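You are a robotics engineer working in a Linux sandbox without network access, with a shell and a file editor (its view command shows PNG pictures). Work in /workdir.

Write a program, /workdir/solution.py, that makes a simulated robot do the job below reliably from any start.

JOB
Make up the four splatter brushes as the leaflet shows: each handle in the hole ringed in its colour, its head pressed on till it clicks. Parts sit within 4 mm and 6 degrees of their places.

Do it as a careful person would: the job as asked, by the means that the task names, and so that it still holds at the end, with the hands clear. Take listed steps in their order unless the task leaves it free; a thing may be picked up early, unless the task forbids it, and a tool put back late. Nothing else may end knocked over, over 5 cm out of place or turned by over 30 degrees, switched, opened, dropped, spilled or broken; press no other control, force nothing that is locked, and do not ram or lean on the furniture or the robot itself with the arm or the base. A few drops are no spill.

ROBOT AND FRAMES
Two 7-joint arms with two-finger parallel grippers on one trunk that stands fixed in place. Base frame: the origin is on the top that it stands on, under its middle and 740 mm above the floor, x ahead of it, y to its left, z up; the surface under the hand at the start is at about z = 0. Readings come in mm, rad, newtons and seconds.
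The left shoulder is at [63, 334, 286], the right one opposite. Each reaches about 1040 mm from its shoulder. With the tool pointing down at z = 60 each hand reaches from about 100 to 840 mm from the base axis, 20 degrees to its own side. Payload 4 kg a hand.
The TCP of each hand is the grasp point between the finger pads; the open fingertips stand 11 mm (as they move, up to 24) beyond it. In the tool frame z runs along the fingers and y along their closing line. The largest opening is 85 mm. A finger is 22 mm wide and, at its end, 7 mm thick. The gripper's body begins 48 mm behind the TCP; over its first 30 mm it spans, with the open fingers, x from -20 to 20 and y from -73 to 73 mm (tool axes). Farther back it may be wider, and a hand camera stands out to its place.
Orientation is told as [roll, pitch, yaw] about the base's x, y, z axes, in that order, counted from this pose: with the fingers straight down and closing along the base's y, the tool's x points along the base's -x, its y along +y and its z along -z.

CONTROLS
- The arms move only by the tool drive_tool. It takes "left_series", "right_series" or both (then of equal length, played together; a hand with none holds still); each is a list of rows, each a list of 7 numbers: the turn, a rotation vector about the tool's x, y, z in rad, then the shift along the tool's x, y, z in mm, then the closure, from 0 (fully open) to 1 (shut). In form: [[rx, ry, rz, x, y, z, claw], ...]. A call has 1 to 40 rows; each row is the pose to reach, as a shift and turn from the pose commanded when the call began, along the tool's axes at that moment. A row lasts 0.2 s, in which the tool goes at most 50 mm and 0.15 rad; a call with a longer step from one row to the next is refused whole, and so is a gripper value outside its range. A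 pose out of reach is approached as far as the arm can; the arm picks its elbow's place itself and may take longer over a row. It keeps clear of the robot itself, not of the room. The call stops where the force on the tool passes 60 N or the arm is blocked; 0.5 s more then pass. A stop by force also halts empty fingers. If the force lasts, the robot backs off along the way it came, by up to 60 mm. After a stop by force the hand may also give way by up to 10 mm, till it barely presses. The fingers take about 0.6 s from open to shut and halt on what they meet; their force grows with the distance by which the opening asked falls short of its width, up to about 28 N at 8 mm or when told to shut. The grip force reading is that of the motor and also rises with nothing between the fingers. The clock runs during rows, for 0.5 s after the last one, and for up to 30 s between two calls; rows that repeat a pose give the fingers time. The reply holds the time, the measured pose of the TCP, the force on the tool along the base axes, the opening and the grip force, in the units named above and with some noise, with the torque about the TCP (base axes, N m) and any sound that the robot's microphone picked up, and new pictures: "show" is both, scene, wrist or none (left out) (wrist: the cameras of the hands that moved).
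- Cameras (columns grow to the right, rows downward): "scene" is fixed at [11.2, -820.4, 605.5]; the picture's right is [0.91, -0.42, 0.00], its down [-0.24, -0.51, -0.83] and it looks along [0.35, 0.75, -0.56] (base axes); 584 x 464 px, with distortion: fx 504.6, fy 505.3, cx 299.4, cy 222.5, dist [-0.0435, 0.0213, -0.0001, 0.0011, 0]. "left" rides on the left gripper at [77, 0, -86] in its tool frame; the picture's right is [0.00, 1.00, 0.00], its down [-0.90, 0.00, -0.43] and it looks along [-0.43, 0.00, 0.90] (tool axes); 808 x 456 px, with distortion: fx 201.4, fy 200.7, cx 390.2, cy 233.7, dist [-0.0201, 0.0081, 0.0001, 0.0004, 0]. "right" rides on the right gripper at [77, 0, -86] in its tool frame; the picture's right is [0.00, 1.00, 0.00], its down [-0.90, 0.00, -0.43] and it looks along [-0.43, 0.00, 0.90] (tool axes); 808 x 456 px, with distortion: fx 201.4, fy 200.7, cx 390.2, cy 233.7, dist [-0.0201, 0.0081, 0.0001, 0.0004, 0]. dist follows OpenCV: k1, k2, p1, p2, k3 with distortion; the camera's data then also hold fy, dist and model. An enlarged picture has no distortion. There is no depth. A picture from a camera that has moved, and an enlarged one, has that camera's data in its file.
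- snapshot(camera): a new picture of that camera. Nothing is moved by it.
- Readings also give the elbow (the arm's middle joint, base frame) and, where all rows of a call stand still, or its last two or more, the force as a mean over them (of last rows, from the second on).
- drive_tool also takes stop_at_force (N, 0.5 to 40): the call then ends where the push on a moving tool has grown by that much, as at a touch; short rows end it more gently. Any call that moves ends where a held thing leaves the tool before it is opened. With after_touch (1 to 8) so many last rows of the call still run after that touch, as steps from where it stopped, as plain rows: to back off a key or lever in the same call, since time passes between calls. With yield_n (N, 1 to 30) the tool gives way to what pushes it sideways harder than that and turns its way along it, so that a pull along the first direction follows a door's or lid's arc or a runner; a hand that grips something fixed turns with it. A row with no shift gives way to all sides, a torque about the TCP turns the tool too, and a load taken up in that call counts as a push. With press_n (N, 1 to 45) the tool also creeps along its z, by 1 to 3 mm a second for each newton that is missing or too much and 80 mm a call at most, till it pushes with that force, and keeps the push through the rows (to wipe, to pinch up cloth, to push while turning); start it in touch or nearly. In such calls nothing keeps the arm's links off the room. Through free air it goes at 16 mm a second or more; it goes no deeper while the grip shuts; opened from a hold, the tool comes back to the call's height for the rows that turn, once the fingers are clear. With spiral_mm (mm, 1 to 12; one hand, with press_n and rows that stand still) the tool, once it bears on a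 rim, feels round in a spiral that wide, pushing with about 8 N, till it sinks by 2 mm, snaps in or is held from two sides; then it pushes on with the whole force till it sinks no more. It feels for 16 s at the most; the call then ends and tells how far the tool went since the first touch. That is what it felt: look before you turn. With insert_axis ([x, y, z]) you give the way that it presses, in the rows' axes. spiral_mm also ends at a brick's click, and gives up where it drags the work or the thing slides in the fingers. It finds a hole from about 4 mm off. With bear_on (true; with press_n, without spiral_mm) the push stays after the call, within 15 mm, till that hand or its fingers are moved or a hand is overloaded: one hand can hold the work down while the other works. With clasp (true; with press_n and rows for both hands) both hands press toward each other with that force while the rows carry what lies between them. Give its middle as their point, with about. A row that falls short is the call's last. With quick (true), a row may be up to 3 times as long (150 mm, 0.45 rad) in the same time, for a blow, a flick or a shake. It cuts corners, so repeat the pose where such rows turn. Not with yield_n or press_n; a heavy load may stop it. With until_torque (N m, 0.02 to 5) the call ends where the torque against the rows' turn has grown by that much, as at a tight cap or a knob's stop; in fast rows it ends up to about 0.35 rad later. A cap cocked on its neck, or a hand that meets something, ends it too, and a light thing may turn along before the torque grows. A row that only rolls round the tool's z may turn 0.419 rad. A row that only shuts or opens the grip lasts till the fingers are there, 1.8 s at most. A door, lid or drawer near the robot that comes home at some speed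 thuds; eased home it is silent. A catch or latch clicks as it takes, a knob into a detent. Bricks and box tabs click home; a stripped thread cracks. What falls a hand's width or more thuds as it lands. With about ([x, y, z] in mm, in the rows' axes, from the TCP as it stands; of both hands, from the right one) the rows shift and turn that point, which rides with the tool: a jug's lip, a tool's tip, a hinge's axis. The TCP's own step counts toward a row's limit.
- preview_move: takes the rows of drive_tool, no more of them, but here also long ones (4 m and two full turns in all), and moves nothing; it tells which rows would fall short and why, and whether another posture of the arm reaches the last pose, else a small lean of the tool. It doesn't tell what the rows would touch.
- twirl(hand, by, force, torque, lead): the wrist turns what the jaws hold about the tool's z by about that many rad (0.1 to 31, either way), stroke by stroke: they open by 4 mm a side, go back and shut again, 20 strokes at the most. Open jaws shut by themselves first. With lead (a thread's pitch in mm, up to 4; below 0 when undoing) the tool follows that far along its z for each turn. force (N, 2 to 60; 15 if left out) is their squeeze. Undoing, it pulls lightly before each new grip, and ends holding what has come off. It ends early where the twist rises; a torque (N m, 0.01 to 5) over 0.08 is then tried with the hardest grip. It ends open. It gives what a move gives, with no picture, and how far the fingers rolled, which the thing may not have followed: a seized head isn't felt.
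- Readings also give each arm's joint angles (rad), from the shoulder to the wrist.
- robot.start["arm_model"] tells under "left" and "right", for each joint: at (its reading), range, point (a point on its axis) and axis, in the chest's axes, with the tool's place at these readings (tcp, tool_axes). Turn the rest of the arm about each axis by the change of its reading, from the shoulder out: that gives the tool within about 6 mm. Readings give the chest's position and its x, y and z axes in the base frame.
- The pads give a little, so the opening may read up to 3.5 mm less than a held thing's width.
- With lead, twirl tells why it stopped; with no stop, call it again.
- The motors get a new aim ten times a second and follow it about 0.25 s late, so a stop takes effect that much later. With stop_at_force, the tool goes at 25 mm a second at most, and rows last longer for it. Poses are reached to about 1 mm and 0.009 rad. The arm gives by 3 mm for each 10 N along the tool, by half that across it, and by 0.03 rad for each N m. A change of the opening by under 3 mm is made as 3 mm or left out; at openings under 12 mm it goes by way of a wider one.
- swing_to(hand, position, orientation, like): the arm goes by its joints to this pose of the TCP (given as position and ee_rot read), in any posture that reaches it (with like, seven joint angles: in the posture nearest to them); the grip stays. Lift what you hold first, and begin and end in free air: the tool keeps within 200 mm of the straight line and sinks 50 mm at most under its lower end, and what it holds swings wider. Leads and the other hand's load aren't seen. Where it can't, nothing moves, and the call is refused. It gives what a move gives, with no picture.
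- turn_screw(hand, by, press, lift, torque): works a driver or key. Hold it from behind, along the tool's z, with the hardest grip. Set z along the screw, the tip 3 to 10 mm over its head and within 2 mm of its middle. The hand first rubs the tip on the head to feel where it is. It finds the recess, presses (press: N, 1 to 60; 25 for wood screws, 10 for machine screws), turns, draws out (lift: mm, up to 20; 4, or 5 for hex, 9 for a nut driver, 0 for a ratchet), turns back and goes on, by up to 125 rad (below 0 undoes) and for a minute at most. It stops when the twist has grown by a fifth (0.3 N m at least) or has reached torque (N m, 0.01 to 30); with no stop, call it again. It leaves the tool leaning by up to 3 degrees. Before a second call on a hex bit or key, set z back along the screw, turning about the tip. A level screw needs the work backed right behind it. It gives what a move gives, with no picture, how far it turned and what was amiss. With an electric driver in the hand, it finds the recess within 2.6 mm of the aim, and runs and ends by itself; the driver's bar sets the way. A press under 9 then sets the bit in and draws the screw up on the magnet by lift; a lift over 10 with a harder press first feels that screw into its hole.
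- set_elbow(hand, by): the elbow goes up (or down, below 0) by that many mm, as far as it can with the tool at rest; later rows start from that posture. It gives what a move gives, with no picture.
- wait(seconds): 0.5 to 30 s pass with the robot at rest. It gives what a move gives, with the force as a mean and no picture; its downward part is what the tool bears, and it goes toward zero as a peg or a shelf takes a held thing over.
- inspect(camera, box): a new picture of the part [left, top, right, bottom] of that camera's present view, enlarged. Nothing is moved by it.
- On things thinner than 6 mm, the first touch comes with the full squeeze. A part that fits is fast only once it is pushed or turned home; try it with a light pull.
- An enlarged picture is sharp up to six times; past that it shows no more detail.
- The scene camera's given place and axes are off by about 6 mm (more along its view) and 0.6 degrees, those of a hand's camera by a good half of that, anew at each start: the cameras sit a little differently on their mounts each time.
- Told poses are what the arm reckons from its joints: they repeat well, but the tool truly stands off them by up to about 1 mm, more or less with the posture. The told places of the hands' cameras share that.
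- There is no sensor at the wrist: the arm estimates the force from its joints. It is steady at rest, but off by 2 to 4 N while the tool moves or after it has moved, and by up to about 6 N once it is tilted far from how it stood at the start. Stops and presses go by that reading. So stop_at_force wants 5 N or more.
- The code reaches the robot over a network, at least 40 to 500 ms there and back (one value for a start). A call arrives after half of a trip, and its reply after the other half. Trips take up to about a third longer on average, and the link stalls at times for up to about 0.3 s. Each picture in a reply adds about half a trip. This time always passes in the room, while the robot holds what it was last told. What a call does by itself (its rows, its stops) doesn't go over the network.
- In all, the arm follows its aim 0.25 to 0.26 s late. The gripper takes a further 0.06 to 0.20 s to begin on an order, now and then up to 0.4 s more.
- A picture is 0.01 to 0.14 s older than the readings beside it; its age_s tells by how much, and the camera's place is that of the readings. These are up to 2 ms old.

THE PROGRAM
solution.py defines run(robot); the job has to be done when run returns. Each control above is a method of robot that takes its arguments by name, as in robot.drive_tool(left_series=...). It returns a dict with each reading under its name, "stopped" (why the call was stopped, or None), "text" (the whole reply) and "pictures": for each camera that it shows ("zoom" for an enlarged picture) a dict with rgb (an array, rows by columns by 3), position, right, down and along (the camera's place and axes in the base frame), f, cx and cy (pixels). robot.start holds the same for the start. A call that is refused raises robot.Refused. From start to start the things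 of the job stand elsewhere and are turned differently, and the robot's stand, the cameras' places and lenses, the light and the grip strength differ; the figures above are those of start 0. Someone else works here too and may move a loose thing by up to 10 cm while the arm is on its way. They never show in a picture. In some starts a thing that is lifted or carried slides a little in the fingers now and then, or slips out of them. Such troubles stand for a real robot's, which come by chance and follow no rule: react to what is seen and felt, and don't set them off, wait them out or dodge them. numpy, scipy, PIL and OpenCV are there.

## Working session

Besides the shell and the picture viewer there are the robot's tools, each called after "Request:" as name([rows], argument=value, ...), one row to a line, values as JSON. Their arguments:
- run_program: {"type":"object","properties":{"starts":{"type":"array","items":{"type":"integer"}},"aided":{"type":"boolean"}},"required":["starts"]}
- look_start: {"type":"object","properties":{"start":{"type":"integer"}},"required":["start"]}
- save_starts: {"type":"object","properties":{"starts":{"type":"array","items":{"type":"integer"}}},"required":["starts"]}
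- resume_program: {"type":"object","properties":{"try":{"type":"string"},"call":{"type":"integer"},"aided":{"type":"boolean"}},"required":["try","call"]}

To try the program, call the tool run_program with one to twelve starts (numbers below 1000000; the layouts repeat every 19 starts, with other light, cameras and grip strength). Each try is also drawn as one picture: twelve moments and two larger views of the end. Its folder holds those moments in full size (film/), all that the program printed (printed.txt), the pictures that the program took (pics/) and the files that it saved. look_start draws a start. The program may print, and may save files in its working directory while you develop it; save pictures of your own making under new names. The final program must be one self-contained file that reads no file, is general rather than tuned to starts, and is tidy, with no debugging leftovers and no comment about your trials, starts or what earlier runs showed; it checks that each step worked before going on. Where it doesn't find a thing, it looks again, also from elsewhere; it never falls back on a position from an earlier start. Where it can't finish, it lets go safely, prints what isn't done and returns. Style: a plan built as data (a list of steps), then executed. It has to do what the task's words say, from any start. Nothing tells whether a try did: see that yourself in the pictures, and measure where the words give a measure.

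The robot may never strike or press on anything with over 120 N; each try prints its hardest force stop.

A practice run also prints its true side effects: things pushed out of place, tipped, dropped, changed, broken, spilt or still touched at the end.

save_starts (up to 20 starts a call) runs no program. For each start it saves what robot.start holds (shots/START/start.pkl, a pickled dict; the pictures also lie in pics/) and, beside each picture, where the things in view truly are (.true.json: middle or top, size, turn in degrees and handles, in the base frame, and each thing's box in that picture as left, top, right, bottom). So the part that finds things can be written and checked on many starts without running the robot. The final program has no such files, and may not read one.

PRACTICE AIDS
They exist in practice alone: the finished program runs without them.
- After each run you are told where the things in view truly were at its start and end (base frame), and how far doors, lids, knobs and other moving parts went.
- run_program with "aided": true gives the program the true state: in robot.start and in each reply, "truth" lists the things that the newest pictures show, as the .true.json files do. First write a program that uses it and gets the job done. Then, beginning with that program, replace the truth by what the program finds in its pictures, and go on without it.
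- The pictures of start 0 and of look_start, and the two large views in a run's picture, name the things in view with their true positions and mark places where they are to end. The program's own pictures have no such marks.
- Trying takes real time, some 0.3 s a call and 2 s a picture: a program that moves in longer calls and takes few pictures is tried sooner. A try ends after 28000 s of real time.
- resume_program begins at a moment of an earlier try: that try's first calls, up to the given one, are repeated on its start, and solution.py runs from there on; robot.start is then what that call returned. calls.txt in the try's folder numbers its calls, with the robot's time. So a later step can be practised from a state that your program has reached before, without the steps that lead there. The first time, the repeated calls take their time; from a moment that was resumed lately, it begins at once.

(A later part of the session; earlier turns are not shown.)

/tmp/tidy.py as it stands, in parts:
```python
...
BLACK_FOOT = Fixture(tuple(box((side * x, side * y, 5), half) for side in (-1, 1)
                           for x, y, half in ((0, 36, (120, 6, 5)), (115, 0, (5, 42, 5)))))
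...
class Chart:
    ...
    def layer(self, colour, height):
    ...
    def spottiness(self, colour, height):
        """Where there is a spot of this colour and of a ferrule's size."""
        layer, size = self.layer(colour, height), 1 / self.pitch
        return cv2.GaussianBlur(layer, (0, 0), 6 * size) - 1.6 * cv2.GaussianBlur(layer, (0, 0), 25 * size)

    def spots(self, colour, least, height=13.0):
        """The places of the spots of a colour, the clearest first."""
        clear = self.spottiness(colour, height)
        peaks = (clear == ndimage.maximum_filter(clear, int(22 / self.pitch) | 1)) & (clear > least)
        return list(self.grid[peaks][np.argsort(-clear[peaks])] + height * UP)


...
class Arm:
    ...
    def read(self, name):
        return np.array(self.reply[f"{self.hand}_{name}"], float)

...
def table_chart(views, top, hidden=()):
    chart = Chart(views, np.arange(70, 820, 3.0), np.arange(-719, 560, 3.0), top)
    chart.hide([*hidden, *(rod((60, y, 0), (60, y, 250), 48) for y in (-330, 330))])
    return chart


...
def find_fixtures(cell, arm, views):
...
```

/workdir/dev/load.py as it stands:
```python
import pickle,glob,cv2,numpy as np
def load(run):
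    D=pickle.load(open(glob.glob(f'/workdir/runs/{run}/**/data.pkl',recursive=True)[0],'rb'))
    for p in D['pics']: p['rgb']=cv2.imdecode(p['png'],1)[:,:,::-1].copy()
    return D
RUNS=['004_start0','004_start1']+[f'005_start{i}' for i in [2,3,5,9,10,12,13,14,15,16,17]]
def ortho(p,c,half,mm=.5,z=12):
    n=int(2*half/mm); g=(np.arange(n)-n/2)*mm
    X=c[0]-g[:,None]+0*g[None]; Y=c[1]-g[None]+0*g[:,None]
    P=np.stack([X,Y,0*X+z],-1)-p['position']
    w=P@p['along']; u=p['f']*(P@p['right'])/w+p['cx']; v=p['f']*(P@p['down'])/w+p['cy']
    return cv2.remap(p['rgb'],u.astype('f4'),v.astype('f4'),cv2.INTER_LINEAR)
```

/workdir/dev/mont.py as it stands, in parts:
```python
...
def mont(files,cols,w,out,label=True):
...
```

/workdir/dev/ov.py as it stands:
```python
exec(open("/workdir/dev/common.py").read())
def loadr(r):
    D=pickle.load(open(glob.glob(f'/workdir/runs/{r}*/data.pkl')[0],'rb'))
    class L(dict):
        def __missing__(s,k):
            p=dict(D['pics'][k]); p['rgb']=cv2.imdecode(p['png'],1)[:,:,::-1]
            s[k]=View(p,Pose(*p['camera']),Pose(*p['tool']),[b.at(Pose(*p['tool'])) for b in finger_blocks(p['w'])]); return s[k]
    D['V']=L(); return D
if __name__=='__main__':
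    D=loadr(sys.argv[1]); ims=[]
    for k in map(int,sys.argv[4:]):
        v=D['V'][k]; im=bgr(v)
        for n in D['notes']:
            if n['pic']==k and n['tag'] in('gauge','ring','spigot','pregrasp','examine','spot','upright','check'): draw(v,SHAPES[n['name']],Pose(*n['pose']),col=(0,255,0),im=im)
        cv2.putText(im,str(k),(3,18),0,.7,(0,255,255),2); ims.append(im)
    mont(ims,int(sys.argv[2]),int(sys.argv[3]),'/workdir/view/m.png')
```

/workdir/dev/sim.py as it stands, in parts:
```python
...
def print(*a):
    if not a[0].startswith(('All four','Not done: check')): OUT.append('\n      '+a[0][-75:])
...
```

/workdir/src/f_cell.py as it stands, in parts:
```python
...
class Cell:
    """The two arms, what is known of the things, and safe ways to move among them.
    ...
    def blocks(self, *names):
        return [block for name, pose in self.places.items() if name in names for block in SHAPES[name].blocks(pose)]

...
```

```bash
cd /workdir && sed -n 66,112p runs/069_start356/log.txt | cut -c1-170; OMP_NUM_THREADS=1 python - <<'E'
import pickle,numpy as np
D=pickle.load(open('/workdir/runs/069_start356/data.pkl','rb'))
print([(k,np.round(p['tool'][0]).astype(int).tolist()) for k,p in enumerate(D['pics']) if p['tool'][0][2]>330 and abs(p['f']-341)<12][:60])
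E
```

```text
   slide 321 [-0.6  -1.16 -8.9 ] left [-0.3   0.24 -5.  ] [-0.25  0.25 -0.03] [-0.7 -2.   8.6]
[321 p88 1022s] press flat [ 1.   4.   4.   0.1 -0.4  8.8] at [338.7  61.2 144.5] tilt 0.3 yaw -114.6 err [-0.3  0.2  1.5] true tilt 0 yaw -115.0
[332 p91 1053s] upright flat 0.28 at [338.   61.3 143.1] tilt 0.9 yaw -105.2 err [ 0.  -0.7  0.1] true tilt 0 yaw -115.0
[339 p94 1075s] spot stencil [0.36 0.25 0.15] at [ 386.7 -374.5   15. ] tilt 103.1 yaw -20.7 err [-0.3  0.5  0. ] true tilt 103 yaw -58.0
[342 p95 1090s] pregrasp stencil [ 0.27 -1.    0.7  55.    0.13  0.32 -1.14] at [ 387.2 -373.6   15.6] tilt 103.1 yaw -20.7 err [0.2 1.4 0.6] true tilt 103 yaw -58.0
[344 p95 1095s] shut stencil [17.2 -0.6 -4.4  0.5] at [ 387.2 -373.6   15.6] tilt 103.1 yaw -20.7 err [0.2 1.4 0.6] true tilt 103 yaw -56.0
[349 p96 1108s] gauge stencil [ 0.36 -0.48  0.03 -0.55 -2.02] at [ 740.8 -409.6   59.2] tilt 92.3 yaw -79.3 err [-0.2  0.4  0.2] true tilt 92 yaw -87.0
[351 p96 1115s] down stencil [-0.49  1.2  -1.6   2.7 ] at [ 740.9 -409.3    8.8] tilt 90.5 yaw -79.2 err [-0.1  0.7 -0.2] true tilt 89 yaw -77.0
Trouble while trying to press the stencil head onto the blue handle: FAULT stencil left at [ 751. -407.    9.] axis [-1.  -0.2 -0. ] far 781 right -653
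   slide 357 [-24.29  -4.88  37.57] left [0.71 0.12 1.07] [0. 0. 0.] [ 1.7 -1.4  0.4]
[371 p100 1164s] follow stand [0.39 0.39 1.64] at [298.9 -21.    0. ] tilt 0.0 yaw -114.7 err [-2.1 -1. ] true tilt 0 yaw -115.0
[382 p103 1210s] spot stencil [-0.01 -0.04 -0.05] at [ 143.3 -641.7   28.5] tilt 0.0 yaw 0.0 err [-597.7 -231.7   19.5] true tilt 89 yaw -77.0
[393 p106 1245s] spot round [0.08 0.02 0.12] at [272.8   9.2  27.8] tilt 86.2 yaw -27.6 err [-34.2 319.2  14.8] true tilt 107 yaw 57.0
[403 p109 1279s] spot stencil [ 0.05 -0.01 -0.  ] at [ 167.9 -650.6   15.5] tilt 89.8 yaw 90.0 err [-573.1 -240.6    6.5] true tilt 89 yaw -77.0
[409 p112 1301s] spot fan [0.01 0.03 0.02] at [ 225.5 -629.7   15.6] tilt 77.7 yaw -30.8 err [ -98.5 -405.7    4.6] true tilt 86 yaw 68.0
[416 p115 1330s] spot stencil [ 0.11  0.11 -0.77] at [332.6  -2.1  57. ] tilt 90.4 yaw 155.9 err [-408.4  407.9   48. ] true tilt 89 yaw -77.0
[423 p118 1356s] spot stencil [ 0.04 -0.04 -0.02] at [ 196.1 -647.8   25.3] tilt 88.5 yaw -90.4 err [-544.9 -237.8   16.3] true tilt 89 yaw -77.0
[432 p121 1387s] spot fan [-0.7   0.15 -0.49] at [346.7  76.8  64.4] tilt 104.1 yaw 34.8 err [ 22.7 300.8  53.4] true tilt 86 yaw 68.0
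[442 p125 1424s] follow stand [0.36 0.37 0.76] at [299.8 -20.4   0.2] tilt 0.0 yaw -114.7 err [-1.2 -0.4] true tilt 0 yaw -115.0
[449 p128 1450s] spot fan [0.2  0.31 0.13] at [ 322.5 -223.9   11.6] tilt 85.5 yaw 66.6 err [-1.5  0.1  0.6] true tilt 86 yaw 68.0
[458 p131 1482s] spot round [0.12 0.15 0.36] at [ 306.2 -309.7   13. ] tilt 106.7 yaw -139.7 err [-0.8  0.3 -0. ] true tilt 107 yaw 57.0
[467 p134 1527s] spot stencil [0.12 0.1  0.1 ] at [ 551.5 -318.8    8.1] tilt 90.6 yaw 84.8 err [-189.5   91.2   -0.9] true tilt 89 yaw -77.0
[477 p137 1567s] spot round [0.06 0.01 0.1 ] at [ 701.7 -325.9   16. ] tilt 82.6 yaw 175.0 err [394.7 -15.9   3. ] true tilt 107 yaw 57.0
[485 p140 1594s] spot stencil [0.07 0.   0.  ] at [ 623.3 -339.2    7.4] tilt 88.1 yaw -95.1 err [-117.7   70.8   -1.6] true tilt 89 yaw -77.0
[492 p143 1618s] spot stencil [0.08 0.02 0.01] at [ 617.1 -338.7    6.8] tilt 88.7 yaw 84.6 err [-123.9   71.3   -2.2] true tilt 89 yaw -77.0
[502 p146 1648s] upright stencil 0.09 at [314.6   6.9 141.5] tilt 3.0 yaw -114.7 err [-426.4  416.9  132.5] true tilt 89 yaw -77.0
[510 p149 1668s] spot stencil [-0.64 -0.94 -1.1 ] at [308.5  17.3  54.4] tilt 100.2 yaw 65.2 err [-432.5  427.3   45.4] true tilt 89 yaw -77.0
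[521 p151 1717s] follow stand [0.6  0.61 0.64] at [300.1 -20.9  -0.2] tilt 0.0 yaw -114.6 err [-0.9 -0.9] true tilt 0 yaw -115.0
[532 p154 1753s] spot round [0.14 0.2  0.38] at [ 306.6 -309.5   13.5] tilt 106.4 yaw -140.1 err [-0.4  0.5  0.5] true tilt 107 yaw 57.0
[538 p157 1776s] spot fan [0.26 0.4  0.19] at [ 322.7 -223.9   11.1] tilt 85.5 yaw 66.7 err [-1.3  0.1  0.1] true tilt 86 yaw 68.0
[546 p160 1806s] spot stencil [0.15 0.1  0.05] at [289.5  37.4  28.3] tilt 89.4 yaw -24.7 err [-451.5  447.4   19.3] true tilt 89 yaw -77.0
[555 p163 1835s] spot stencil [ 0.16 -0.94 -0.87] at [301.3  -8.8  27.5] tilt 180.0 yaw 180.0 err [-439.7  401.2   18.5] true tilt 89 yaw -77.0
[563 p166 1863s] spot fan [-0.83  0.13  0.01] at [311.2  35.9  61.3] tilt 89.6 yaw 152.5 err [-12.8 259.9  50.3] true tilt 86 yaw 68.0
[572 p169 1895s] spot fan [0.08 0.2  0.16] at [305.6  75.3  27.8] tilt 96.5 yaw 166.3 err [-18.4 299.3  16.8] true tilt 86 yaw 68.0
[579 p172 1921s] spot stencil [ 0.05  0.03 -0.07] at [239.5 -60.5  38.9] tilt 90.5 yaw -24.7 err [-501.5  349.5   29.9] true tilt 89 yaw -77.0
[589 p176 1965s] follow stand [0.39 0.4  1.81] at [298.7 -21.2   0.1] tilt 0.0 yaw -114.6 err [-2.3 -1.2] true tilt 0 yaw -115.0
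[600 p179 2013s] spot fan [0.22 0.33 0.14] at [ 322.5 -224.1   11.1] tilt 85.4 yaw 66.6 err [-1.5 -0.1  0.1] true tilt 86 yaw 68.0
[606 p182 2035s] spot round [0.17 0.23 0.39] at [ 306.4 -309.8   13.3] tilt 106.6 yaw -140.2 err [-0.6  0.2  0.3] true tilt 107 yaw 57.0
[615 p185 2068s] spot fan [ 0.01  0.02 -0.04] at [ 134.2 -629.7   14.9] tilt 77.1 yaw -14.8 err [-189.8 -405.7    3.9] true tilt 86 yaw 68.0
[624 p188 2099s] spot stencil [0.14 0.02 0.06] at [293.9  -4.2  28.9] tilt 180.0 yaw 180.0 err [-447.1  405.8   19.9] true tilt 89 yaw -77.0
[633 p191 2128s] spot stencil [ 0.05 -0.05 -0.06] at [ 236.7 -651.9   13.1] tilt 89.0 yaw 89.8 err [-504.3 -241.9    4.1] true tilt 89 yaw -77.0
[640 p194 2156s] spot stencil [ 0.12  0.09 -0.  ] at [321.9 -26.   56.7] tilt 91.7 yaw -27.4 err [-419.1  384.    47.7] true tilt 89 yaw -77.0
[647 p197 2181s] spot round [-0.52 -0.63 -0.27] at [333.5  63.   55.2] tilt 83.7 yaw -24.6 err [ 26.5 373.   42.2] true tilt 107 yaw 57.0
[656 p200 2211s] spot stencil [ 0.04 -0.02 -0.02] at [ 190.  -651.1   15.4] tilt 90.3 yaw -90.2 err [-551.  -241.1    6.4] true tilt 89 yaw -77.0
Trouble while trying to press the stencil head onto the blue handle: the stencil head is nowhere to be seen
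[673 p204 2262s] follow stand [0.4  0.42 1.33] at [299.2 -20.7   0.4] tilt 0.0 yaw -114.6 err [-1.8 -0.7] true tilt 0 yaw -115.0
[684 p207 2308s] spot round [ 0.01 -0.    0.03] at [ 747.8 -643.1    0.6] tilt 105.0 yaw -89.3 err [ 440.8 -333.1  -12.4] true tilt 107 yaw 57.0
[(0, [350, -230, 400]), (1, [350, 230, 400]), (7, [349, 230, 400]), (8, [350, -230, 400]), (14, [350, -230, 400]), (15, [350, 230, 400]), (52, [350, -230, 400]), (53, [350, 230, 399]), (71, [310, -420, 380]), (72, [540, -330, 400]), (73, [299, -140, 440]), (74, [310, 201, 359]), (97, [540, -450, 380]), (98, [400, -380, 380]), (99, [330, -60, 420]), (100, [400, 180, 380]), (122, [310, 200, 360]), (123, [300, -140, 440]), (124, [540, -330, 400]), (125, [310, -420, 380]), (150, [350, 230, 400]), (151, [350, -230, 400]), (173, [540, -450, 380]), (174, [400, -380, 380]), (175, [330, -60, 420]), (176, [400, 181, 380]), (201, [310, -420, 380]), (202, [540, -330, 400]), (203, [300, -140, 440]), (204, [310, 200, 360]), (220, [350, -231, 400]), (221, [350, 230, 401]), (246, [540, 450, 379]), (247, [400, 380, 380]), (248, [330, 60, 420]), (249, [400, -180, 380]), (259, [310, -420, 380]), (260, [540, -330, 400]), (261, [300, -140, 440]), (262, [310, 200, 359]), (284, [350, -230, 400]), (285, [350, 230, 400]), (292, [540, -450, 380]), (293, [399, -380, 380]), (294, [330, -60, 420]), (295, [400, 180, 379]), (329, [310, 420, 380]), (330, [540, 330, 400]), (331, [300, 139, 440]), (332, [310, -200, 360]), (354, [350, -230, 400]), (355, [350, 230, 400]), (371, [400, 180, 380]), (372, [330, -61, 420]), (373, [399, -380, 380]), (374, [540, -450, 380]), (393, [310, -421, 380]), (394, [540, -330, 399]), (395, [300, -140, 440]), (396, [309, 200, 360])]
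```

```bash
cd /workdir && OMP_NUM_THREADS=1 python dev/ov.py 069_start356 2 800 97 98 124 125 150 151
```

```text
(no output)
```

View /workdir/view/m.png

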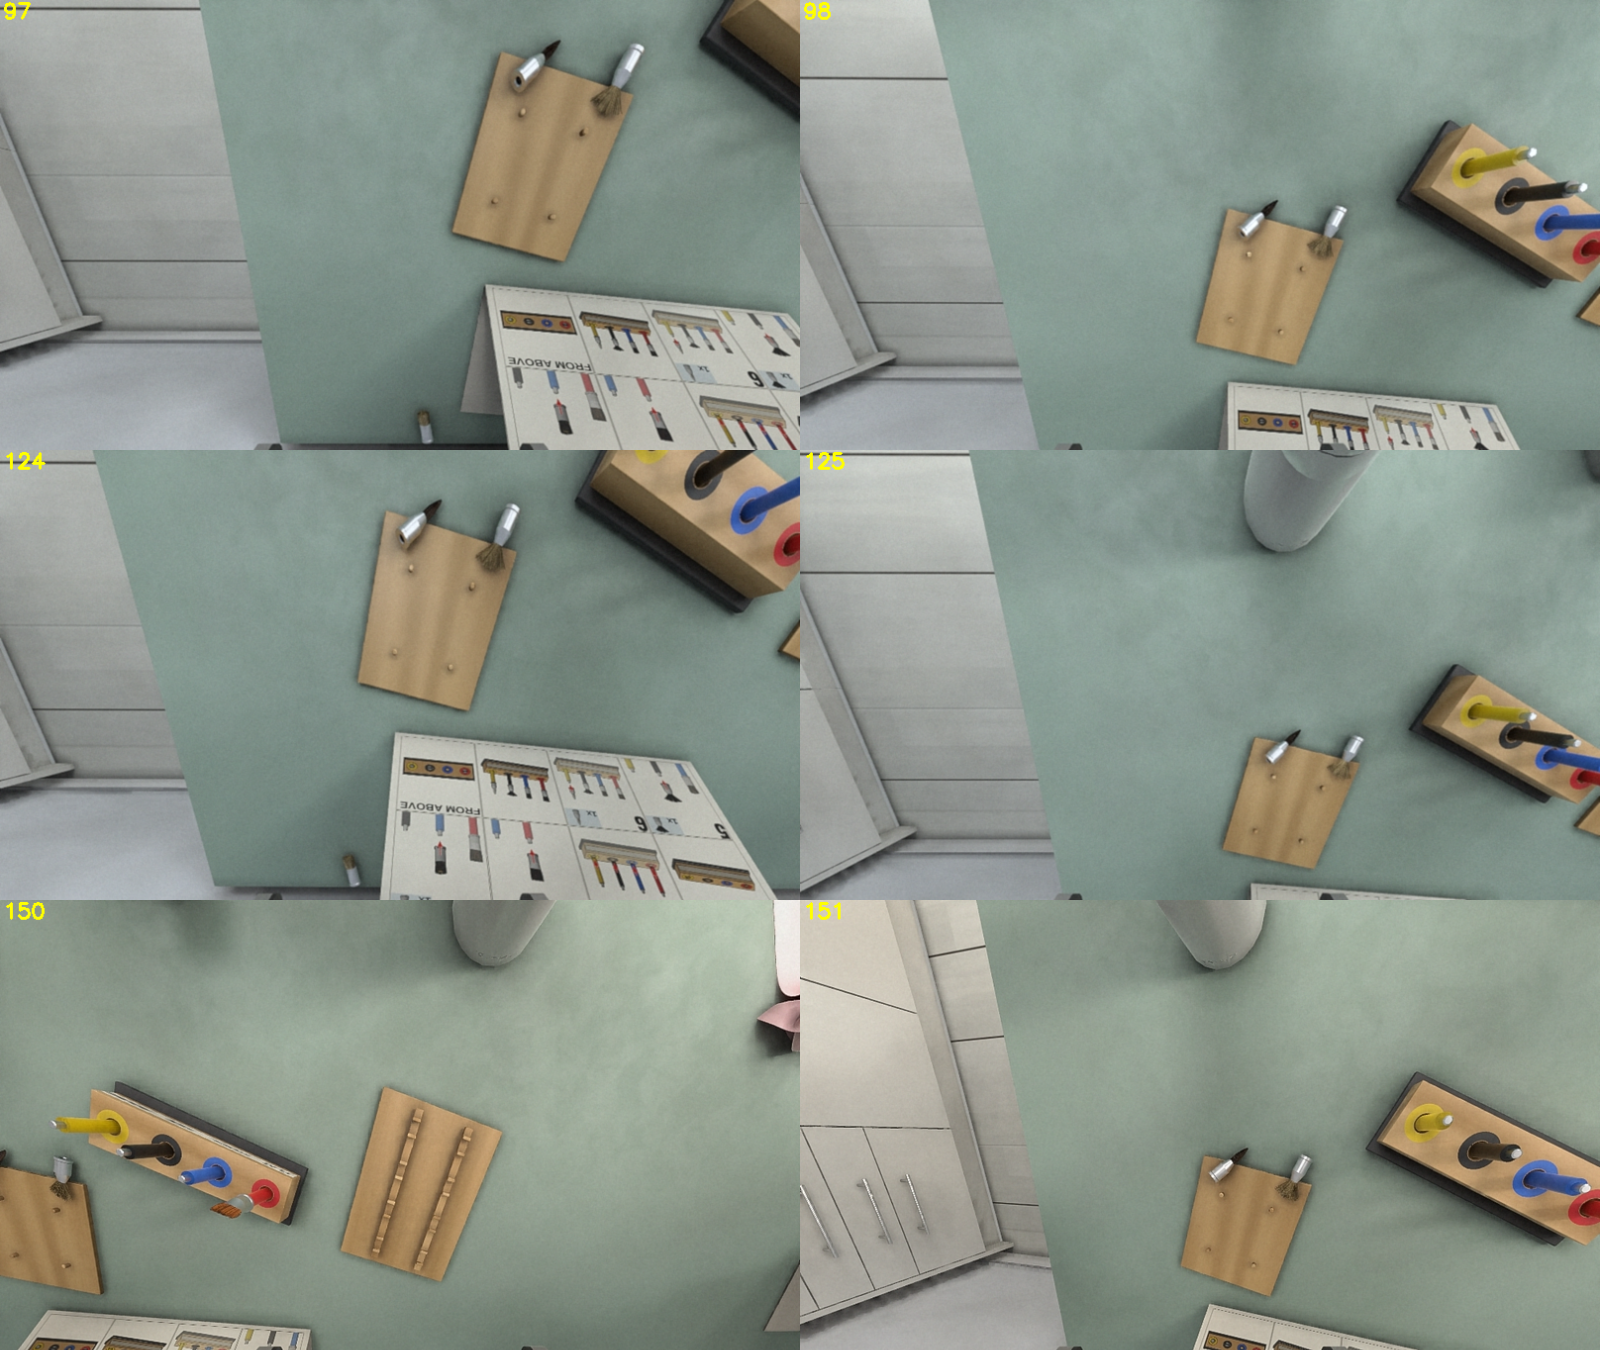

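```bash
cd /workdir && cat dev/common.py && cat > /tmp/c356.py <<'E'
exec(open("/workdir/dev/ov.py").read().split("if __name__")[0])
def note(*a): pass
def follow_stand(*a): pass
class A: load=None
D=loadr('069_start356')
cell=Cell.__new__(Cell); cell.places={}; cell.far=cell.right=0.0
ims=[]
for g in ([0,1],[7,8],[14,15],[52,53],[71,72,73,74],[97,98,99,100],[122,123,124,125]):
    V=[D['V'][k] for k in g]
    find_fixtures(cell,A(),V); print(g,cell.far,cell.right)
    if g[0]<90: continue
    hidden = cell.blocks("leaflet") + BLACK_FOOT.blocks(cell.places["stand"])
    chart=table_chart(V,cell.top,hidden)
    for c in ('metal','thing'):
        sp=chart.spottiness(c,13.); S=chart.spots(c,0.1)
        print(c,[(int(s[0]),int(s[1]),round(float(sp[int((s[0]-70)/3+.5),int((s[1]+719)/3+.5)]),2)) for s in S][:40])
        L=chart.layer(c,13.); ims.append(cv2.cvtColor((np.clip(L[::-1,::-1],0,1)*255).astype(np.uint8),cv2.COLOR_GRAY2BGR))
mont(ims,2,850,'/workdir/view/m.png')
E
OMP_NUM_THREADS=1 python /tmp/c356.py
```

```text
import sys,glob,time; sys.path.insert(0,'/workdir/dev')
from load import *; from mont import mont
exec(''.join(open(f).read() for f in sorted(glob.glob('/workdir/src/*.py'))))
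np.set_printoptions(precision=2,suppress=True,linewidth=170)
def rot_of(rpy): return Rotation.from_euler('xyz',rpy).as_matrix()@TOOL_DOWN
def told(p):
    tool=Pose(np.array(p['tcp']),rot_of(p['rpy']))
    return View(p,Pose(np.array(p['position']),Rotation.from_matrix(np.array([p['right'],p['down'],p['along']]).T).as_matrix()),tool)
def draw(view,shape,pose,col=(0,0,255),crop=None,im=None,usable=None):
    if im is None: im=view.rgb[:,:,::-1].astype('u1').copy()
    loc,_=shape.outline(pose.into(view.camera.p),1.0); P=pose.out(loc)
    P=P[view.shows(P)]
    for u in view.project(P): cv2.circle(im,(int(u[0]*16+.5),int(u[1]*16+.5)),14,col,-1,cv2.LINE_AA,4)
    if crop:
        c=view.project(pose.along(shape.length/2)); im=cv2.getRectSubPix(im,(crop,crop),(float(int(c[0])),float(int(c[1]))))
    return im
def load2(run):
    D=load(run)
    for p in D['pics']: p['view']=View(p,Pose(*p['camera']),Pose(*p['tool']),[b.at(Pose(*p['tool'])) for b in finger_blocks(p.get('w',85))])
    return D
def bgr(v): return v.rgb[:,:,::-1].astype('u1').copy()
RUNS2=sorted([f.split('/')[-1] for f in glob.glob('/workdir/runs/01[456]_start*')],key=lambda r:int(r.split('start')[1]))
exec(open('/workdir/dev/dbg.py').read())
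import gc
def loadc(r):
    gc.collect()
    D=load2(r); C={}
    for k in (0,1): C.update(pickle.load(open(f'/workdir/dev/cal{k}.pk','rb')))
    for p in D['pics']: p['view'].camera=p['view'].tool@Pose(*C[r,p['hand']][:2])
    D['mat']={h:Chart([p['view'] for p in D['pics'] if p['tag']=='survey' and p['hand']==h],np.arange(70,660,3.),np.arange(-620,560,3.)).mat for h in('left','right')}
    D['V']=lambda tag,hand=None:[p['view'] for p in D['pics'] if p['tag']==tag and hand in(None,p['hand'])]
    return D
[0, 1] 758.1104440570763 -653.0
[7, 8] 764.1104440570763 -653.0
[14, 15] 767.1104440570763 -653.1070065428546
[52, 53] 767.1104440570763 -653.1070065428546
[71, 72, 73, 74] 781.0 -653.1070065428546
[97, 98, 99, 100] 781.3982378512646 -653.1070065428546
metal [(754, -407, 0.61), (310, -218, 0.59), (313, -317, 0.58), (352, 91, 0.17), (139, -641, 0.15), (331, 28, 0.14), (172, -641, 0.14), (238, -641, 0.14), (211, -641, 0.13), (295, 10, 0.13), (298, -44, 0.13)]
thing [(724, -413, 0.57), (754, -407, 0.54), (304, -215, 0.29), (271, -116, 0.26), (241, -104, 0.24), (274, 346, 0.21), (463, 283, 0.21), (454, -377, 0.21), (229, 214, 0.2), (319, 73, 0.2), (418, 148, 0.2), (484, -248, 0.2), (310, -341, 0.19), (346, 58, 0.19), (139, -641, 0.14), (235, -641, 0.13), (211, -641, 0.13), (337, -212, 0.11)]
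[122, 123, 124, 125] 781.3982378512646 -653.1070065428546
metal [(310, -218, 0.59), (754, -407, 0.59), (316, -320, 0.54), (565, -341, 0.25), (760, -359, 0.21), (706, -353, 0.21), (679, -350, 0.21), (646, -347, 0.2), (589, -341, 0.19), (613, -344, 0.19), (532, -338, 0.19), (316, 76, 0.18), (736, -356, 0.18), (769, -629, 0.17), (361, 106, 0.15), (373, 7, 0.14), (304, -23, 0.14), (295, 25, 0.1)]
thing [(721, -413, 0.57), (757, -407, 0.5), (304, -215, 0.27), (565, -341, 0.25), (241, -104, 0.23), (268, -116, 0.22), (682, -353, 0.21), (763, -359, 0.21), (646, -347, 0.21), (274, 346, 0.21), (463, 283, 0.21), (484, -248, 0.21), (229, 214, 0.2), (454, -377, 0.2), (706, -353, 0.2), (589, -341, 0.2), (613, -344, 0.2), (532, -338, 0.2), (307, -341, 0.18), (418, 148, 0.18), (319, 73, 0.17), (736, -356, 0.17), (769, -629, 0.13), (346, 58, 0.12), (337, -212, 0.11), (370, 85, 0.1)]
```

View /workdir/view/m.png

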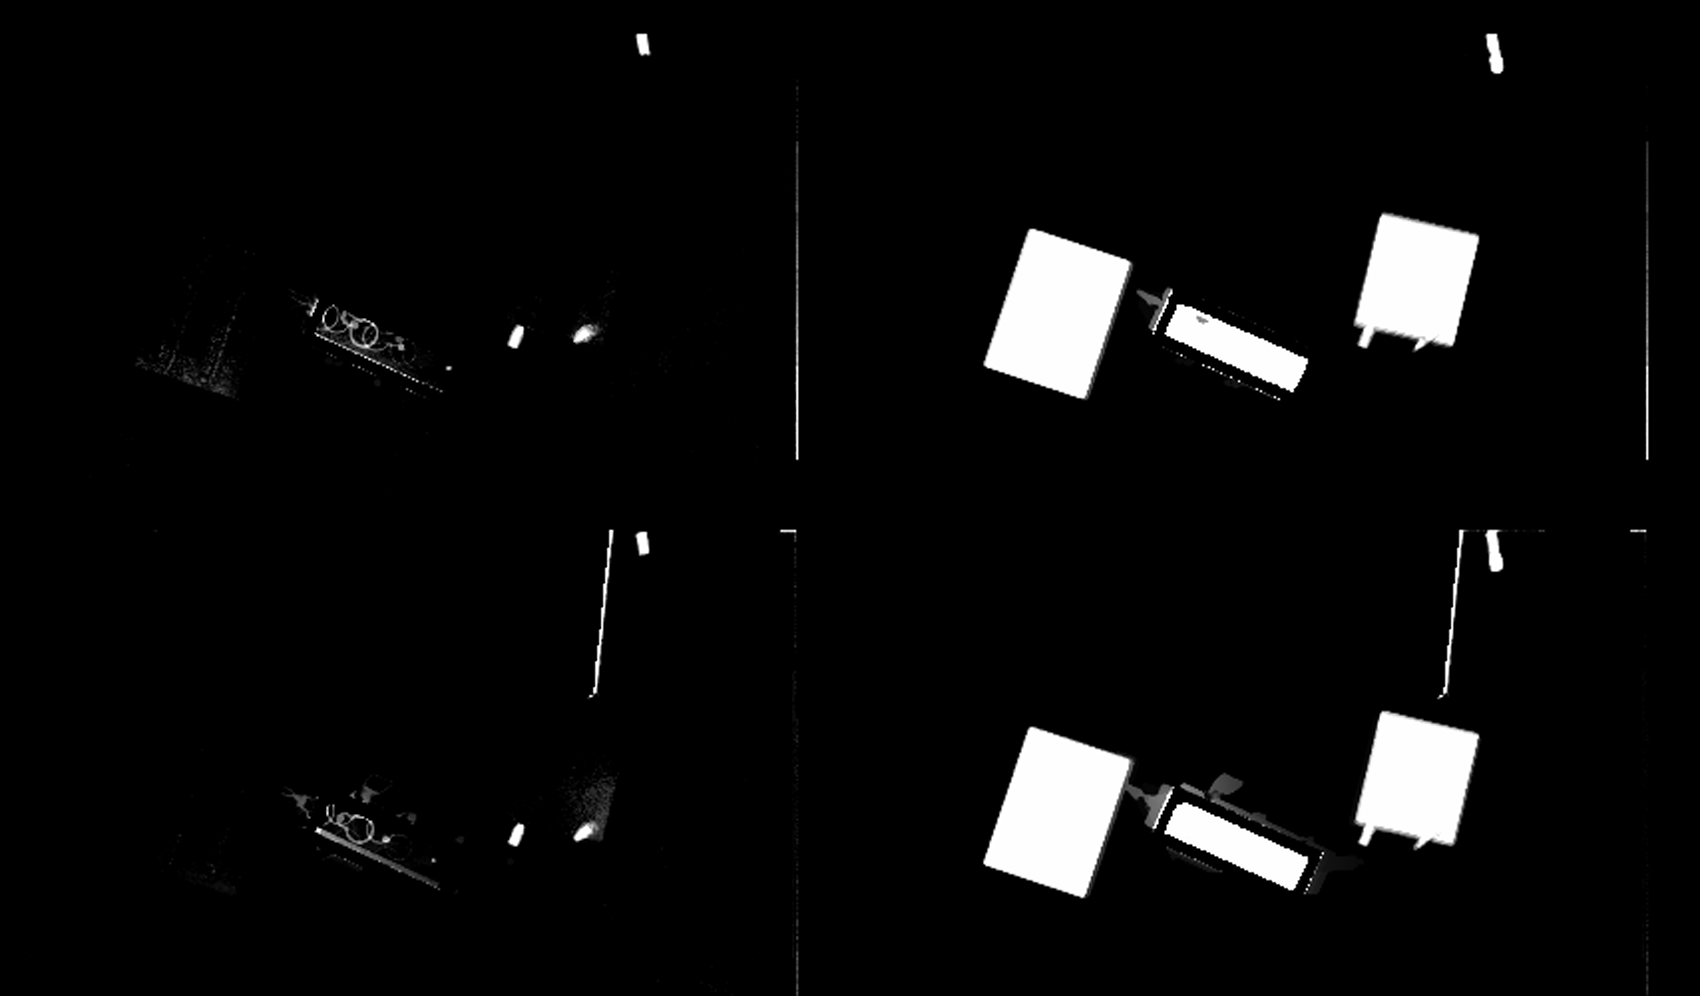

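```bash
cd /workdir && cat dev/simall.sh; ls dev; cat src/e_arm.py
```

```text
cd /workdir/dev; export OMP_NUM_THREADS=1 OPENBLAS_NUM_THREADS=1
(timeout 560 python sim.py $1 0 1 2 3 4 5 6 7 8 9 > /tmp/s0.txt 2>&1 &  timeout 560 python sim.py $1 10 11 12 13 14 15 16 17 18 > /tmp/s1.txt 2>&1; wait); cat /tmp/s0.txt /tmp/s1.txt | sed 's#L45/0.4##g; s#R0/0.0##g' | cut -c1-330
audit.py
base.py
build.sh
cal.pkl
cal0.pk
cal1.pk
cal1.py
cal1t.py
cal2.py
cal2t.py
calT.pkl
collect.py
common.py
dbg.py
exp.py
faults.py
faults2.py
faults3.py
faults4.py
faults5.py
faults6.py
final.sh
fit0.pkl
fit1.pkl
gaug.py
gcases.pkl
gcases.py
heads0.pk
heads1.pk
kin.py
load.py
m1.py
mkresume.py
mock.py
mont.py
moved.py
ov.py
ov2.py
q.py
res.py
resume.py
sim.py
simall.sh
simr.py
slips.py
sub.py
t1.py
t10.py
t11.py
t12.py
t13.py
t14.py
t15.py
t16.py
t17.py
t18.py
t19.py
t2.py
t20.py
t21.py
t22.py
t23.py
t24.py
t25.py
t26.py
t27.py
t28.py
t29.py
t3.py
t30.py
t31.py
t32.py
t33.py
t34.py
t35.py
t36.py
t37.py
t38.py
t39.py
t4.py
t40.py
t41.py
t42.py
t43.py
t44.py
t45.py
t46.py
t47.py
t48.py
t49.py
t5.py
t50.py
t51.py
t52.py
t53.py
t54.py
t55.py
t56.py
t57.py
t6.py
t7.py
t8.py
t9.py
takes.py
trace.py
worlds.pk
x1.py
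x2.py
x3.py


# ---------------------------------------------------------------- the arms

CAMERA = Pose(np.array([77.0, 0.0, -86.0]), turn([0, -0.4445, 0]) @ turn(np.pi / 2 * UP))
PAD_HALF, PAD_TIP, PAD_THICK = 11.0, 23.9, 6.7
FULL_OPENING = 85.0
# The arms keep to one family of postures: the elbow out in front and the wrist bent.
USUAL_RANGE = (np.array([-2.5, -0.3, -2.3, -np.pi, -np.pi, 0.13, -np.pi]), np.array([2.5, np.pi, 2.3] + 4 * [np.pi]))
SWING_ROOM = 12.0
JOINT_WEIGHTS = np.array([1.5, 1.5, 1, 1, 0.7, 0.8, 0.4])


def hand_balls(opening):
    """Balls (x, y, z, radius in the tool frame) that cover the hand behind its finger pads."""
    y = opening / 2
    side = [(8, y + 12, -18, 13), (-8, y + 12, -18, 13), (8, y + 28, -36, 13), (-8, y + 28, -36, 13),
            (0, y / 4 + 51, -63, 16), (0, 22, -72, 25), (-40, 8, -93, 15), (-40, 8, -112, 15), (62, 25, -151, 25)]
    middle = [(0, 0, -105, 40), (0, 0, -145, 43), (0, 0, -190, 45), (0, 0, -235, 48), (0, 0, -280, 50),
              (83, 0, -98, 22), (58, 0, -112, 15)]
    return np.array(side + [(x, -y, z, r) for x, y, z, r in side] + middle, float)


def finger_blocks(opening):
    """What the fingers hide from the hand's own camera."""
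    y = opening / 2
    parts = ((y + 3.3, 5, (11, 3.3, 19)), (y + 10, -5, (7.5, 4, 22)), (y + 24, -42, (20, 22, 29)))
    return [box((0, side * out, z), half, 0.7) for out, z, half in parts for side in (-1, 1)]


def drawn_back(opening):
    """How far short of PAD_TIP the fingertips are at a wide opening."""
    return 12.9 * ramp(opening, 28, FULL_OPENING) ** 1.5


def finger_points(shut, opening):
    """Points on the fingers, on their way from an opening to the width at which they shut."""
    inner, outer = shut / 2, opening / 2 + PAD_THICK
    across, out = np.linspace(-PAD_HALF, PAD_HALF, 7), np.linspace(inner, outer, 5)
    side = [(x, y, PAD_TIP) for x in across for y in out]
    side += [(x, y, z) for x in (-PAD_HALF, PAD_HALF) for y in out[::2] for z in (20, 16, 11, 5, -3, -12)]
    side += [(x, outer + 6.5, z) for x in (-7.5, 0, 7.5) for z in (17, 10, 0)]
    side = np.array(side)
    side[:, 2] -= drawn_back(np.clip(2 * (side[:, 1] - PAD_THICK), shut, opening))
    return np.vstack([side, side * [1, -1, 1]])


class Chain:
    """Kinematics of one arm, for many postures at once."""

    def __init__(self, start, hand):
        model = start["arm_model"][hand]
        chest = Pose(np.array(start["chest position"]), np.array(start["chest axes"]).T)
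        self.home, (self.low, self.high) = np.array(model["at"]), np.clip(np.array(model["range"]).T, *USUAL_RANGE)
        self.points, self.axes = chest.out(model["point"]), unit(np.array(model["axis"]) @ chest.R.T)
        self.tool = chest @ Pose(np.array(model["tcp"]), Rotation.from_matrix(model["tool_axes"]).inv().as_matrix())
        self.skews = np.array([np.cross(np.eye(3), axis) for axis in self.axes])

    def forward(self, postures):
        """Tool places and axes, and the points and axes of the joints."""
        change = np.atleast_2d(postures) - self.home
        R, t = np.tile(np.eye(3), (len(change), 1, 1)), np.zeros((len(change), 3))
        points, axes = np.empty((2, len(change), 7, 3))
        for j, skew in enumerate(self.skews):
            points[:, j], axes[:, j] = R @ self.points[j] + t, R @ self.axes[j]
            angle = change[:, j, None, None]
            R = R @ (np.eye(3) + np.sin(angle) * skew + (1 - np.cos(angle)) * (skew @ skew))
            t = points[:, j] - R @ self.points[j]
        return R @ self.tool.p + t, R @ self.tool.R, points, axes

    def solve(self, goal, seeds, rounds=40):
        """Postures near the seeds that give the goal, and which of them do."""
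        postures = np.array(seeds, float)
        for _ in range(rounds):
            p, R, points, axes = self.forward(postures)
            error = np.hstack([(goal.p - p) / 300, turn_between(R, goal.R)])
            if np.abs(error).max() < 1e-4:
                break
            effect = np.concatenate([cross(axes, p[:, None] - points) / 300, axes], 2)
            damped = effect.transpose(0, 2, 1) @ effect + 0.002 * np.eye(6)
            step = (effect @ np.linalg.solve(damped, error[..., None]))[..., 0]
            step /= np.maximum(1, 2 * np.abs(step).max(1, keepdims=True))
            postures = np.clip(postures + step, self.low + 0.12, self.high - 0.12)
        return postures, np.abs(error).max(1) < 1e-3

    def room(self, postures, blocks, balls):
        """How far each posture keeps the arm, and the balls that ride on the tool, from everything."""
        p, R, points, _ = self.forward(postures)
        shoulder, elbow, wrist = points[:, 1, None], points[:, 3, None], points[:, 5, None]
        upper = shoulder + (elbow - shoulder) * np.array([0.4, 0.6, 0.8, 1.0])[:, None]
        lower = elbow + (wrist - elbow) * np.array([0.2, 0.4, 0.6, 0.8, 1.0])[:, None]
        hand = p[:, None] + balls[:, :3] @ R.transpose(0, 2, 1)
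        column = rod(self.points[0] * [1, 1, 0], self.points[0] + 120 * UP, 54)
        outside = clearance(blocks + [column], np.concatenate([upper, lower, hand], 1), np.r_[[62] * 9, balls[:, 3]])
        inside = np.linalg.norm(hand[:, :, None] - upper[:, None], axis=-1) - balls[:, 3, None] - 60
        return np.minimum(outside, inside.min((1, 2)))


class Arm:
    """One arm with its hand and camera.

    load names the part in the hand, held is its pose there and hold the grip it was taken with.
    """

    def __init__(self, robot, hand):
        self.robot, self.hand = robot, hand
        self.side = 1 if hand == "left" else -1
        self.chain = Chain(robot.start, hand)
        self.lens = robot.start["pictures"][hand]
        self.reply = robot.start
        self.aim = self.pose
        self.mount, self.mat = CAMERA, None
        self.opening = FULL_OPENING
        self.load = self.held = self.hold = None
        self.deliveries, self.clicked = 0, False
        self.parked = []
        self.rng = np.random.default_rng(0)

    def read(self, name):
        return np.array(self.reply[f"{self.hand}_{name}"], float)

    @property
    def pose(self):
        return Pose(self.read("position"), Rotation.from_euler("xyz", self.read("ee_rot")).as_matrix() @ TOOL_DOWN)

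    @property
    def posture(self):
        return self.read("joint angles")

    @property
    def width(self):
        return float(self.read("grip_width"))

    def blocks(self):
        """This arm as an obstacle to the other."""
        points, tool = self.chain.forward(self.posture)[2][0], self.pose
        joints = [points[0] * [1, 1, 0], points[1], points[3], points[5], tool.along(-100)]
        return [rod(a, b, 62) for a, b in zip(joints, joints[1:])] + [box((25, 0, -80), (70, 65, 95), 15).at(tool)]

    def balls(self):
        fingers = [(0, side * (self.width / 2 + 5), z, 12.5) for side in (-1, 1) for z in (0, 14)]
        load = SHAPES[self.load].balls(self.held) if self.load else ()
        return np.vstack([hand_balls(self.width), *fingers, *load])

    def drive(self, rows, **options):
        rows = [[*map(float, row), float(1 - self.opening / FULL_OPENING)] for row in rows]
        self.reply = self.robot.drive_tool(**{f"{self.hand}_series": rows}, **options)
        self.clicked |= bool(re.search("heard:.*(snap|click)", self.reply["text"]))
        return self.reply["stopped"]

    def slide(self, goal, step=15.0, **options):
        """Go straight from the pose last commanded to a new one; tells why the arm stopped short, if it did."""
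        start = self.aim
        move = np.r_[start.R.T @ turn_between(start.R, goal.R), start.into(goal.p)]
        count = int(np.clip(np.ceil(max(np.linalg.norm(move[3:]) / step, np.linalg.norm(move[:3]) / 0.1)), 1, 40))
        stopped = self.drive(move * np.arange(1, count + 1)[:, None] / count, **options)
        if stopped:
            move *= np.clip(start.into(self.pose.p) @ move[3:] / (move[3:] @ move[3:] + 1e-6), 0, 1)
        self.aim = start @ Pose(move[3:], turn(move[:3]))
        return stopped

    def at(self, goal):
        return np.linalg.norm(goal.p - self.pose.p) < 1.2 and np.linalg.norm(turn_between(self.pose.R, goal.R)) < 0.015

    def glide(self, goal):
        """Go straight to a pose through what should be free air."""
        for _ in range(2):
            stopped = self.slide(goal, step=8.0, stop_at_force=12)
            if stopped:
                raise Trouble(f"the {self.hand} hand was stopped: {stopped}")
            if self.at(goal):
                return
            self.aim = self.pose
        if np.linalg.norm(goal.p - self.pose.p) > 3:
            raise OutOfReach(f"the {self.hand} hand fell short")

    def grip(self, opening):
        self.opening = float(np.clip(opening, 0, FULL_OPENING))
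        self.drive(np.zeros((3, 6)))

    def reach(self, poses, blocks, balls, start=None, margin=6.0, spare=0.15):
        """The cheapest posture at the first pose from which the arm can follow the rest, and its cost."""
        chain, start = self.chain, self.posture if start is None else start
        if max(np.linalg.norm(pose.along(-309) - chain.points[1]) for pose in poses) > 725:
            return None, np.inf
        seeds = [start, start + self.rng.normal(0, 0.6, (20, 7)), self.rng.uniform(chain.low, chain.high, (70, 7))]
        first, good = chain.solve(poses[0], np.vstack(seeds))
        first = now = first[good]
        cost = 0.5 * (np.abs(first - start) * JOINT_WEIGHTS).sum(1)
        for pose, least in zip(poses, [max(margin, SWING_ROOM)] + [margin] * len(poses)):
            if not len(first):
                break
            now, good = chain.solve(pose, now, 12)
            slack, room = np.minimum(now - chain.low, chain.high - now), chain.room(now, blocks, balls)
            elbow = chain.forward(now)[2][:, 3, 2]
            cost = cost + (8 * np.maximum(0.45 - slack, 0).sum(1) + np.maximum(600 - elbow, 0) / 70
                           + 5 * np.maximum(0.45 - now[:, 3], 0) + np.maximum(25 - room, 0) / 12) / len(poses)
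            good &= (room > least) & (slack.min(1) > spare)
            first, now, cost = first[good], now[good], cost[good]
        return (first[cost.argmin()], cost.min()) if len(first) else (None, np.inf)

    def route(self, goal, blocks, balls):
        """Postures to pass through so that the swing to a posture stays in free air."""
        chain, ends = self.chain, np.array([self.posture, goal])
        tight, tools = chain.room(ends, blocks, balls) - 3, chain.forward(ends)[0]

        def free(a, b):
            path = np.linspace(a, b, int(np.abs(b - a).max() / 0.05) + 2)
            gone = np.linalg.norm(chain.forward(path)[0][:, None] - tools, axis=2)
            return (chain.room(path, blocks, balls) > np.minimum((tight + 0.2 * gone).min(1), 25)).all()

        if free(*ends):
            return [goal]
        share = np.clip(self.rng.uniform(-0.3, 1.3, (600, 1)), 0, 1)
        scatter = self.rng.uniform(0, 0.6, (600, 1)) * self.rng.normal(0, 1, (600, 7))
        stops = ends[0] + share * (goal - ends[0]) + scatter
        places = tools[0] + share * (tools[1] - tools[0]) + self.rng.uniform((-100, -80, -30), (150, 80, 280), (600, 3))
        stops, _ = chain.solve(Pose(places, chain.forward(stops)[1]), stops, 6)
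        stops = np.clip(stops, chain.low + 0.15, chain.high - 0.15)
        p, R, _, _ = chain.forward(stops)
        over_table = (p[:, 0] > 130) & (p[:, 2] < 500) & (R[:, 2, 2] < 0.1)
        stops = np.vstack([ends, stops[over_table & (chain.room(stops, blocks, balls) > 30)][:250]])
        costs = 0.3 + np.linalg.norm((stops[:, None] - stops) * JOINT_WEIGHTS, axis=2) ** 1.5
        tried = {}
        for _ in range(400):
            before = dijkstra(costs, indices=1, return_predecessors=True)[1]
            way = [0]
            while way[-1] > 1 or len(way) == 1:
                way.append(before[way[-1]])
            if way[-1] < 0:
                break
            for a, b in zip(way, way[1:]):
                tried[a, b] = tried.get((a, b)) or free(stops[a], stops[b])
                if not tried[a, b]:
                    costs[a, b] = costs[b, a] = np.inf
                    break
            else:
                for k in range(len(way) - 2, 0, -1):
                    if free(stops[way[k - 1]], stops[way[k + 1]]):
                        del way[k]
                return list(stops[way[1:]])
        raise Trouble("no free way for the arm")

    def swing(self, goal):
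        """Go to a posture by the joints, in pieces that keep close to the way that was checked."""
        start = self.posture
        p, R, _, _ = self.chain.forward(np.linspace(start, goal, 9))
        widest, bow = np.abs(goal - start).max(), np.linalg.norm(p - np.linspace(p[0], p[-1], 9), axis=1).max()
        if widest < 2.6 and bow < 45:
            angles = Rotation.from_matrix(R[-1] @ TOOL_DOWN).as_euler("xyz")
            try:
                self.reply = self.robot.swing_to(hand=self.hand, position=p[-1].tolist(),
                                                 orientation=angles.tolist(), like=goal.tolist())
            except self.robot.Refused as refusal:
                if widest < 0.5:
                    raise Trouble(f"the swing was refused: {refusal}") from refusal
            else:
                self.aim = self.pose
                if self.reply["stopped"]:
                    raise Trouble(f"the swing was stopped: {self.reply['stopped']}")
                return
        self.swing((start + goal) / 2)
        self.swing(goal)

    def zoom(self, frame):
        picture = self.robot.inspect(camera=self.hand, box=[int(edge) for edge in frame])["pictures"]["zoom"]
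        tool = self.pose
        return View(picture, tool @ self.mount, tool, [block.at(tool) for block in finger_blocks(self.width)])

    def look(self, point, span):
        """An enlarged picture that shows at least span mm about a point."""
        size = np.array(self.lens["rgb"].shape[1::-1])
        seen = (self.pose @ self.mount).into(point)
        half = size / size[1] * np.clip(self.lens["f"] * span / seen[2], size[1] / 6, size[1] - 2) / 2
        middle = np.clip(self.lens["f"] * seen[:2] / seen[2] + [self.lens["cx"], self.lens["cy"]], half, size - half)
        return self.zoom([*(middle - half), *(middle + half)])
```

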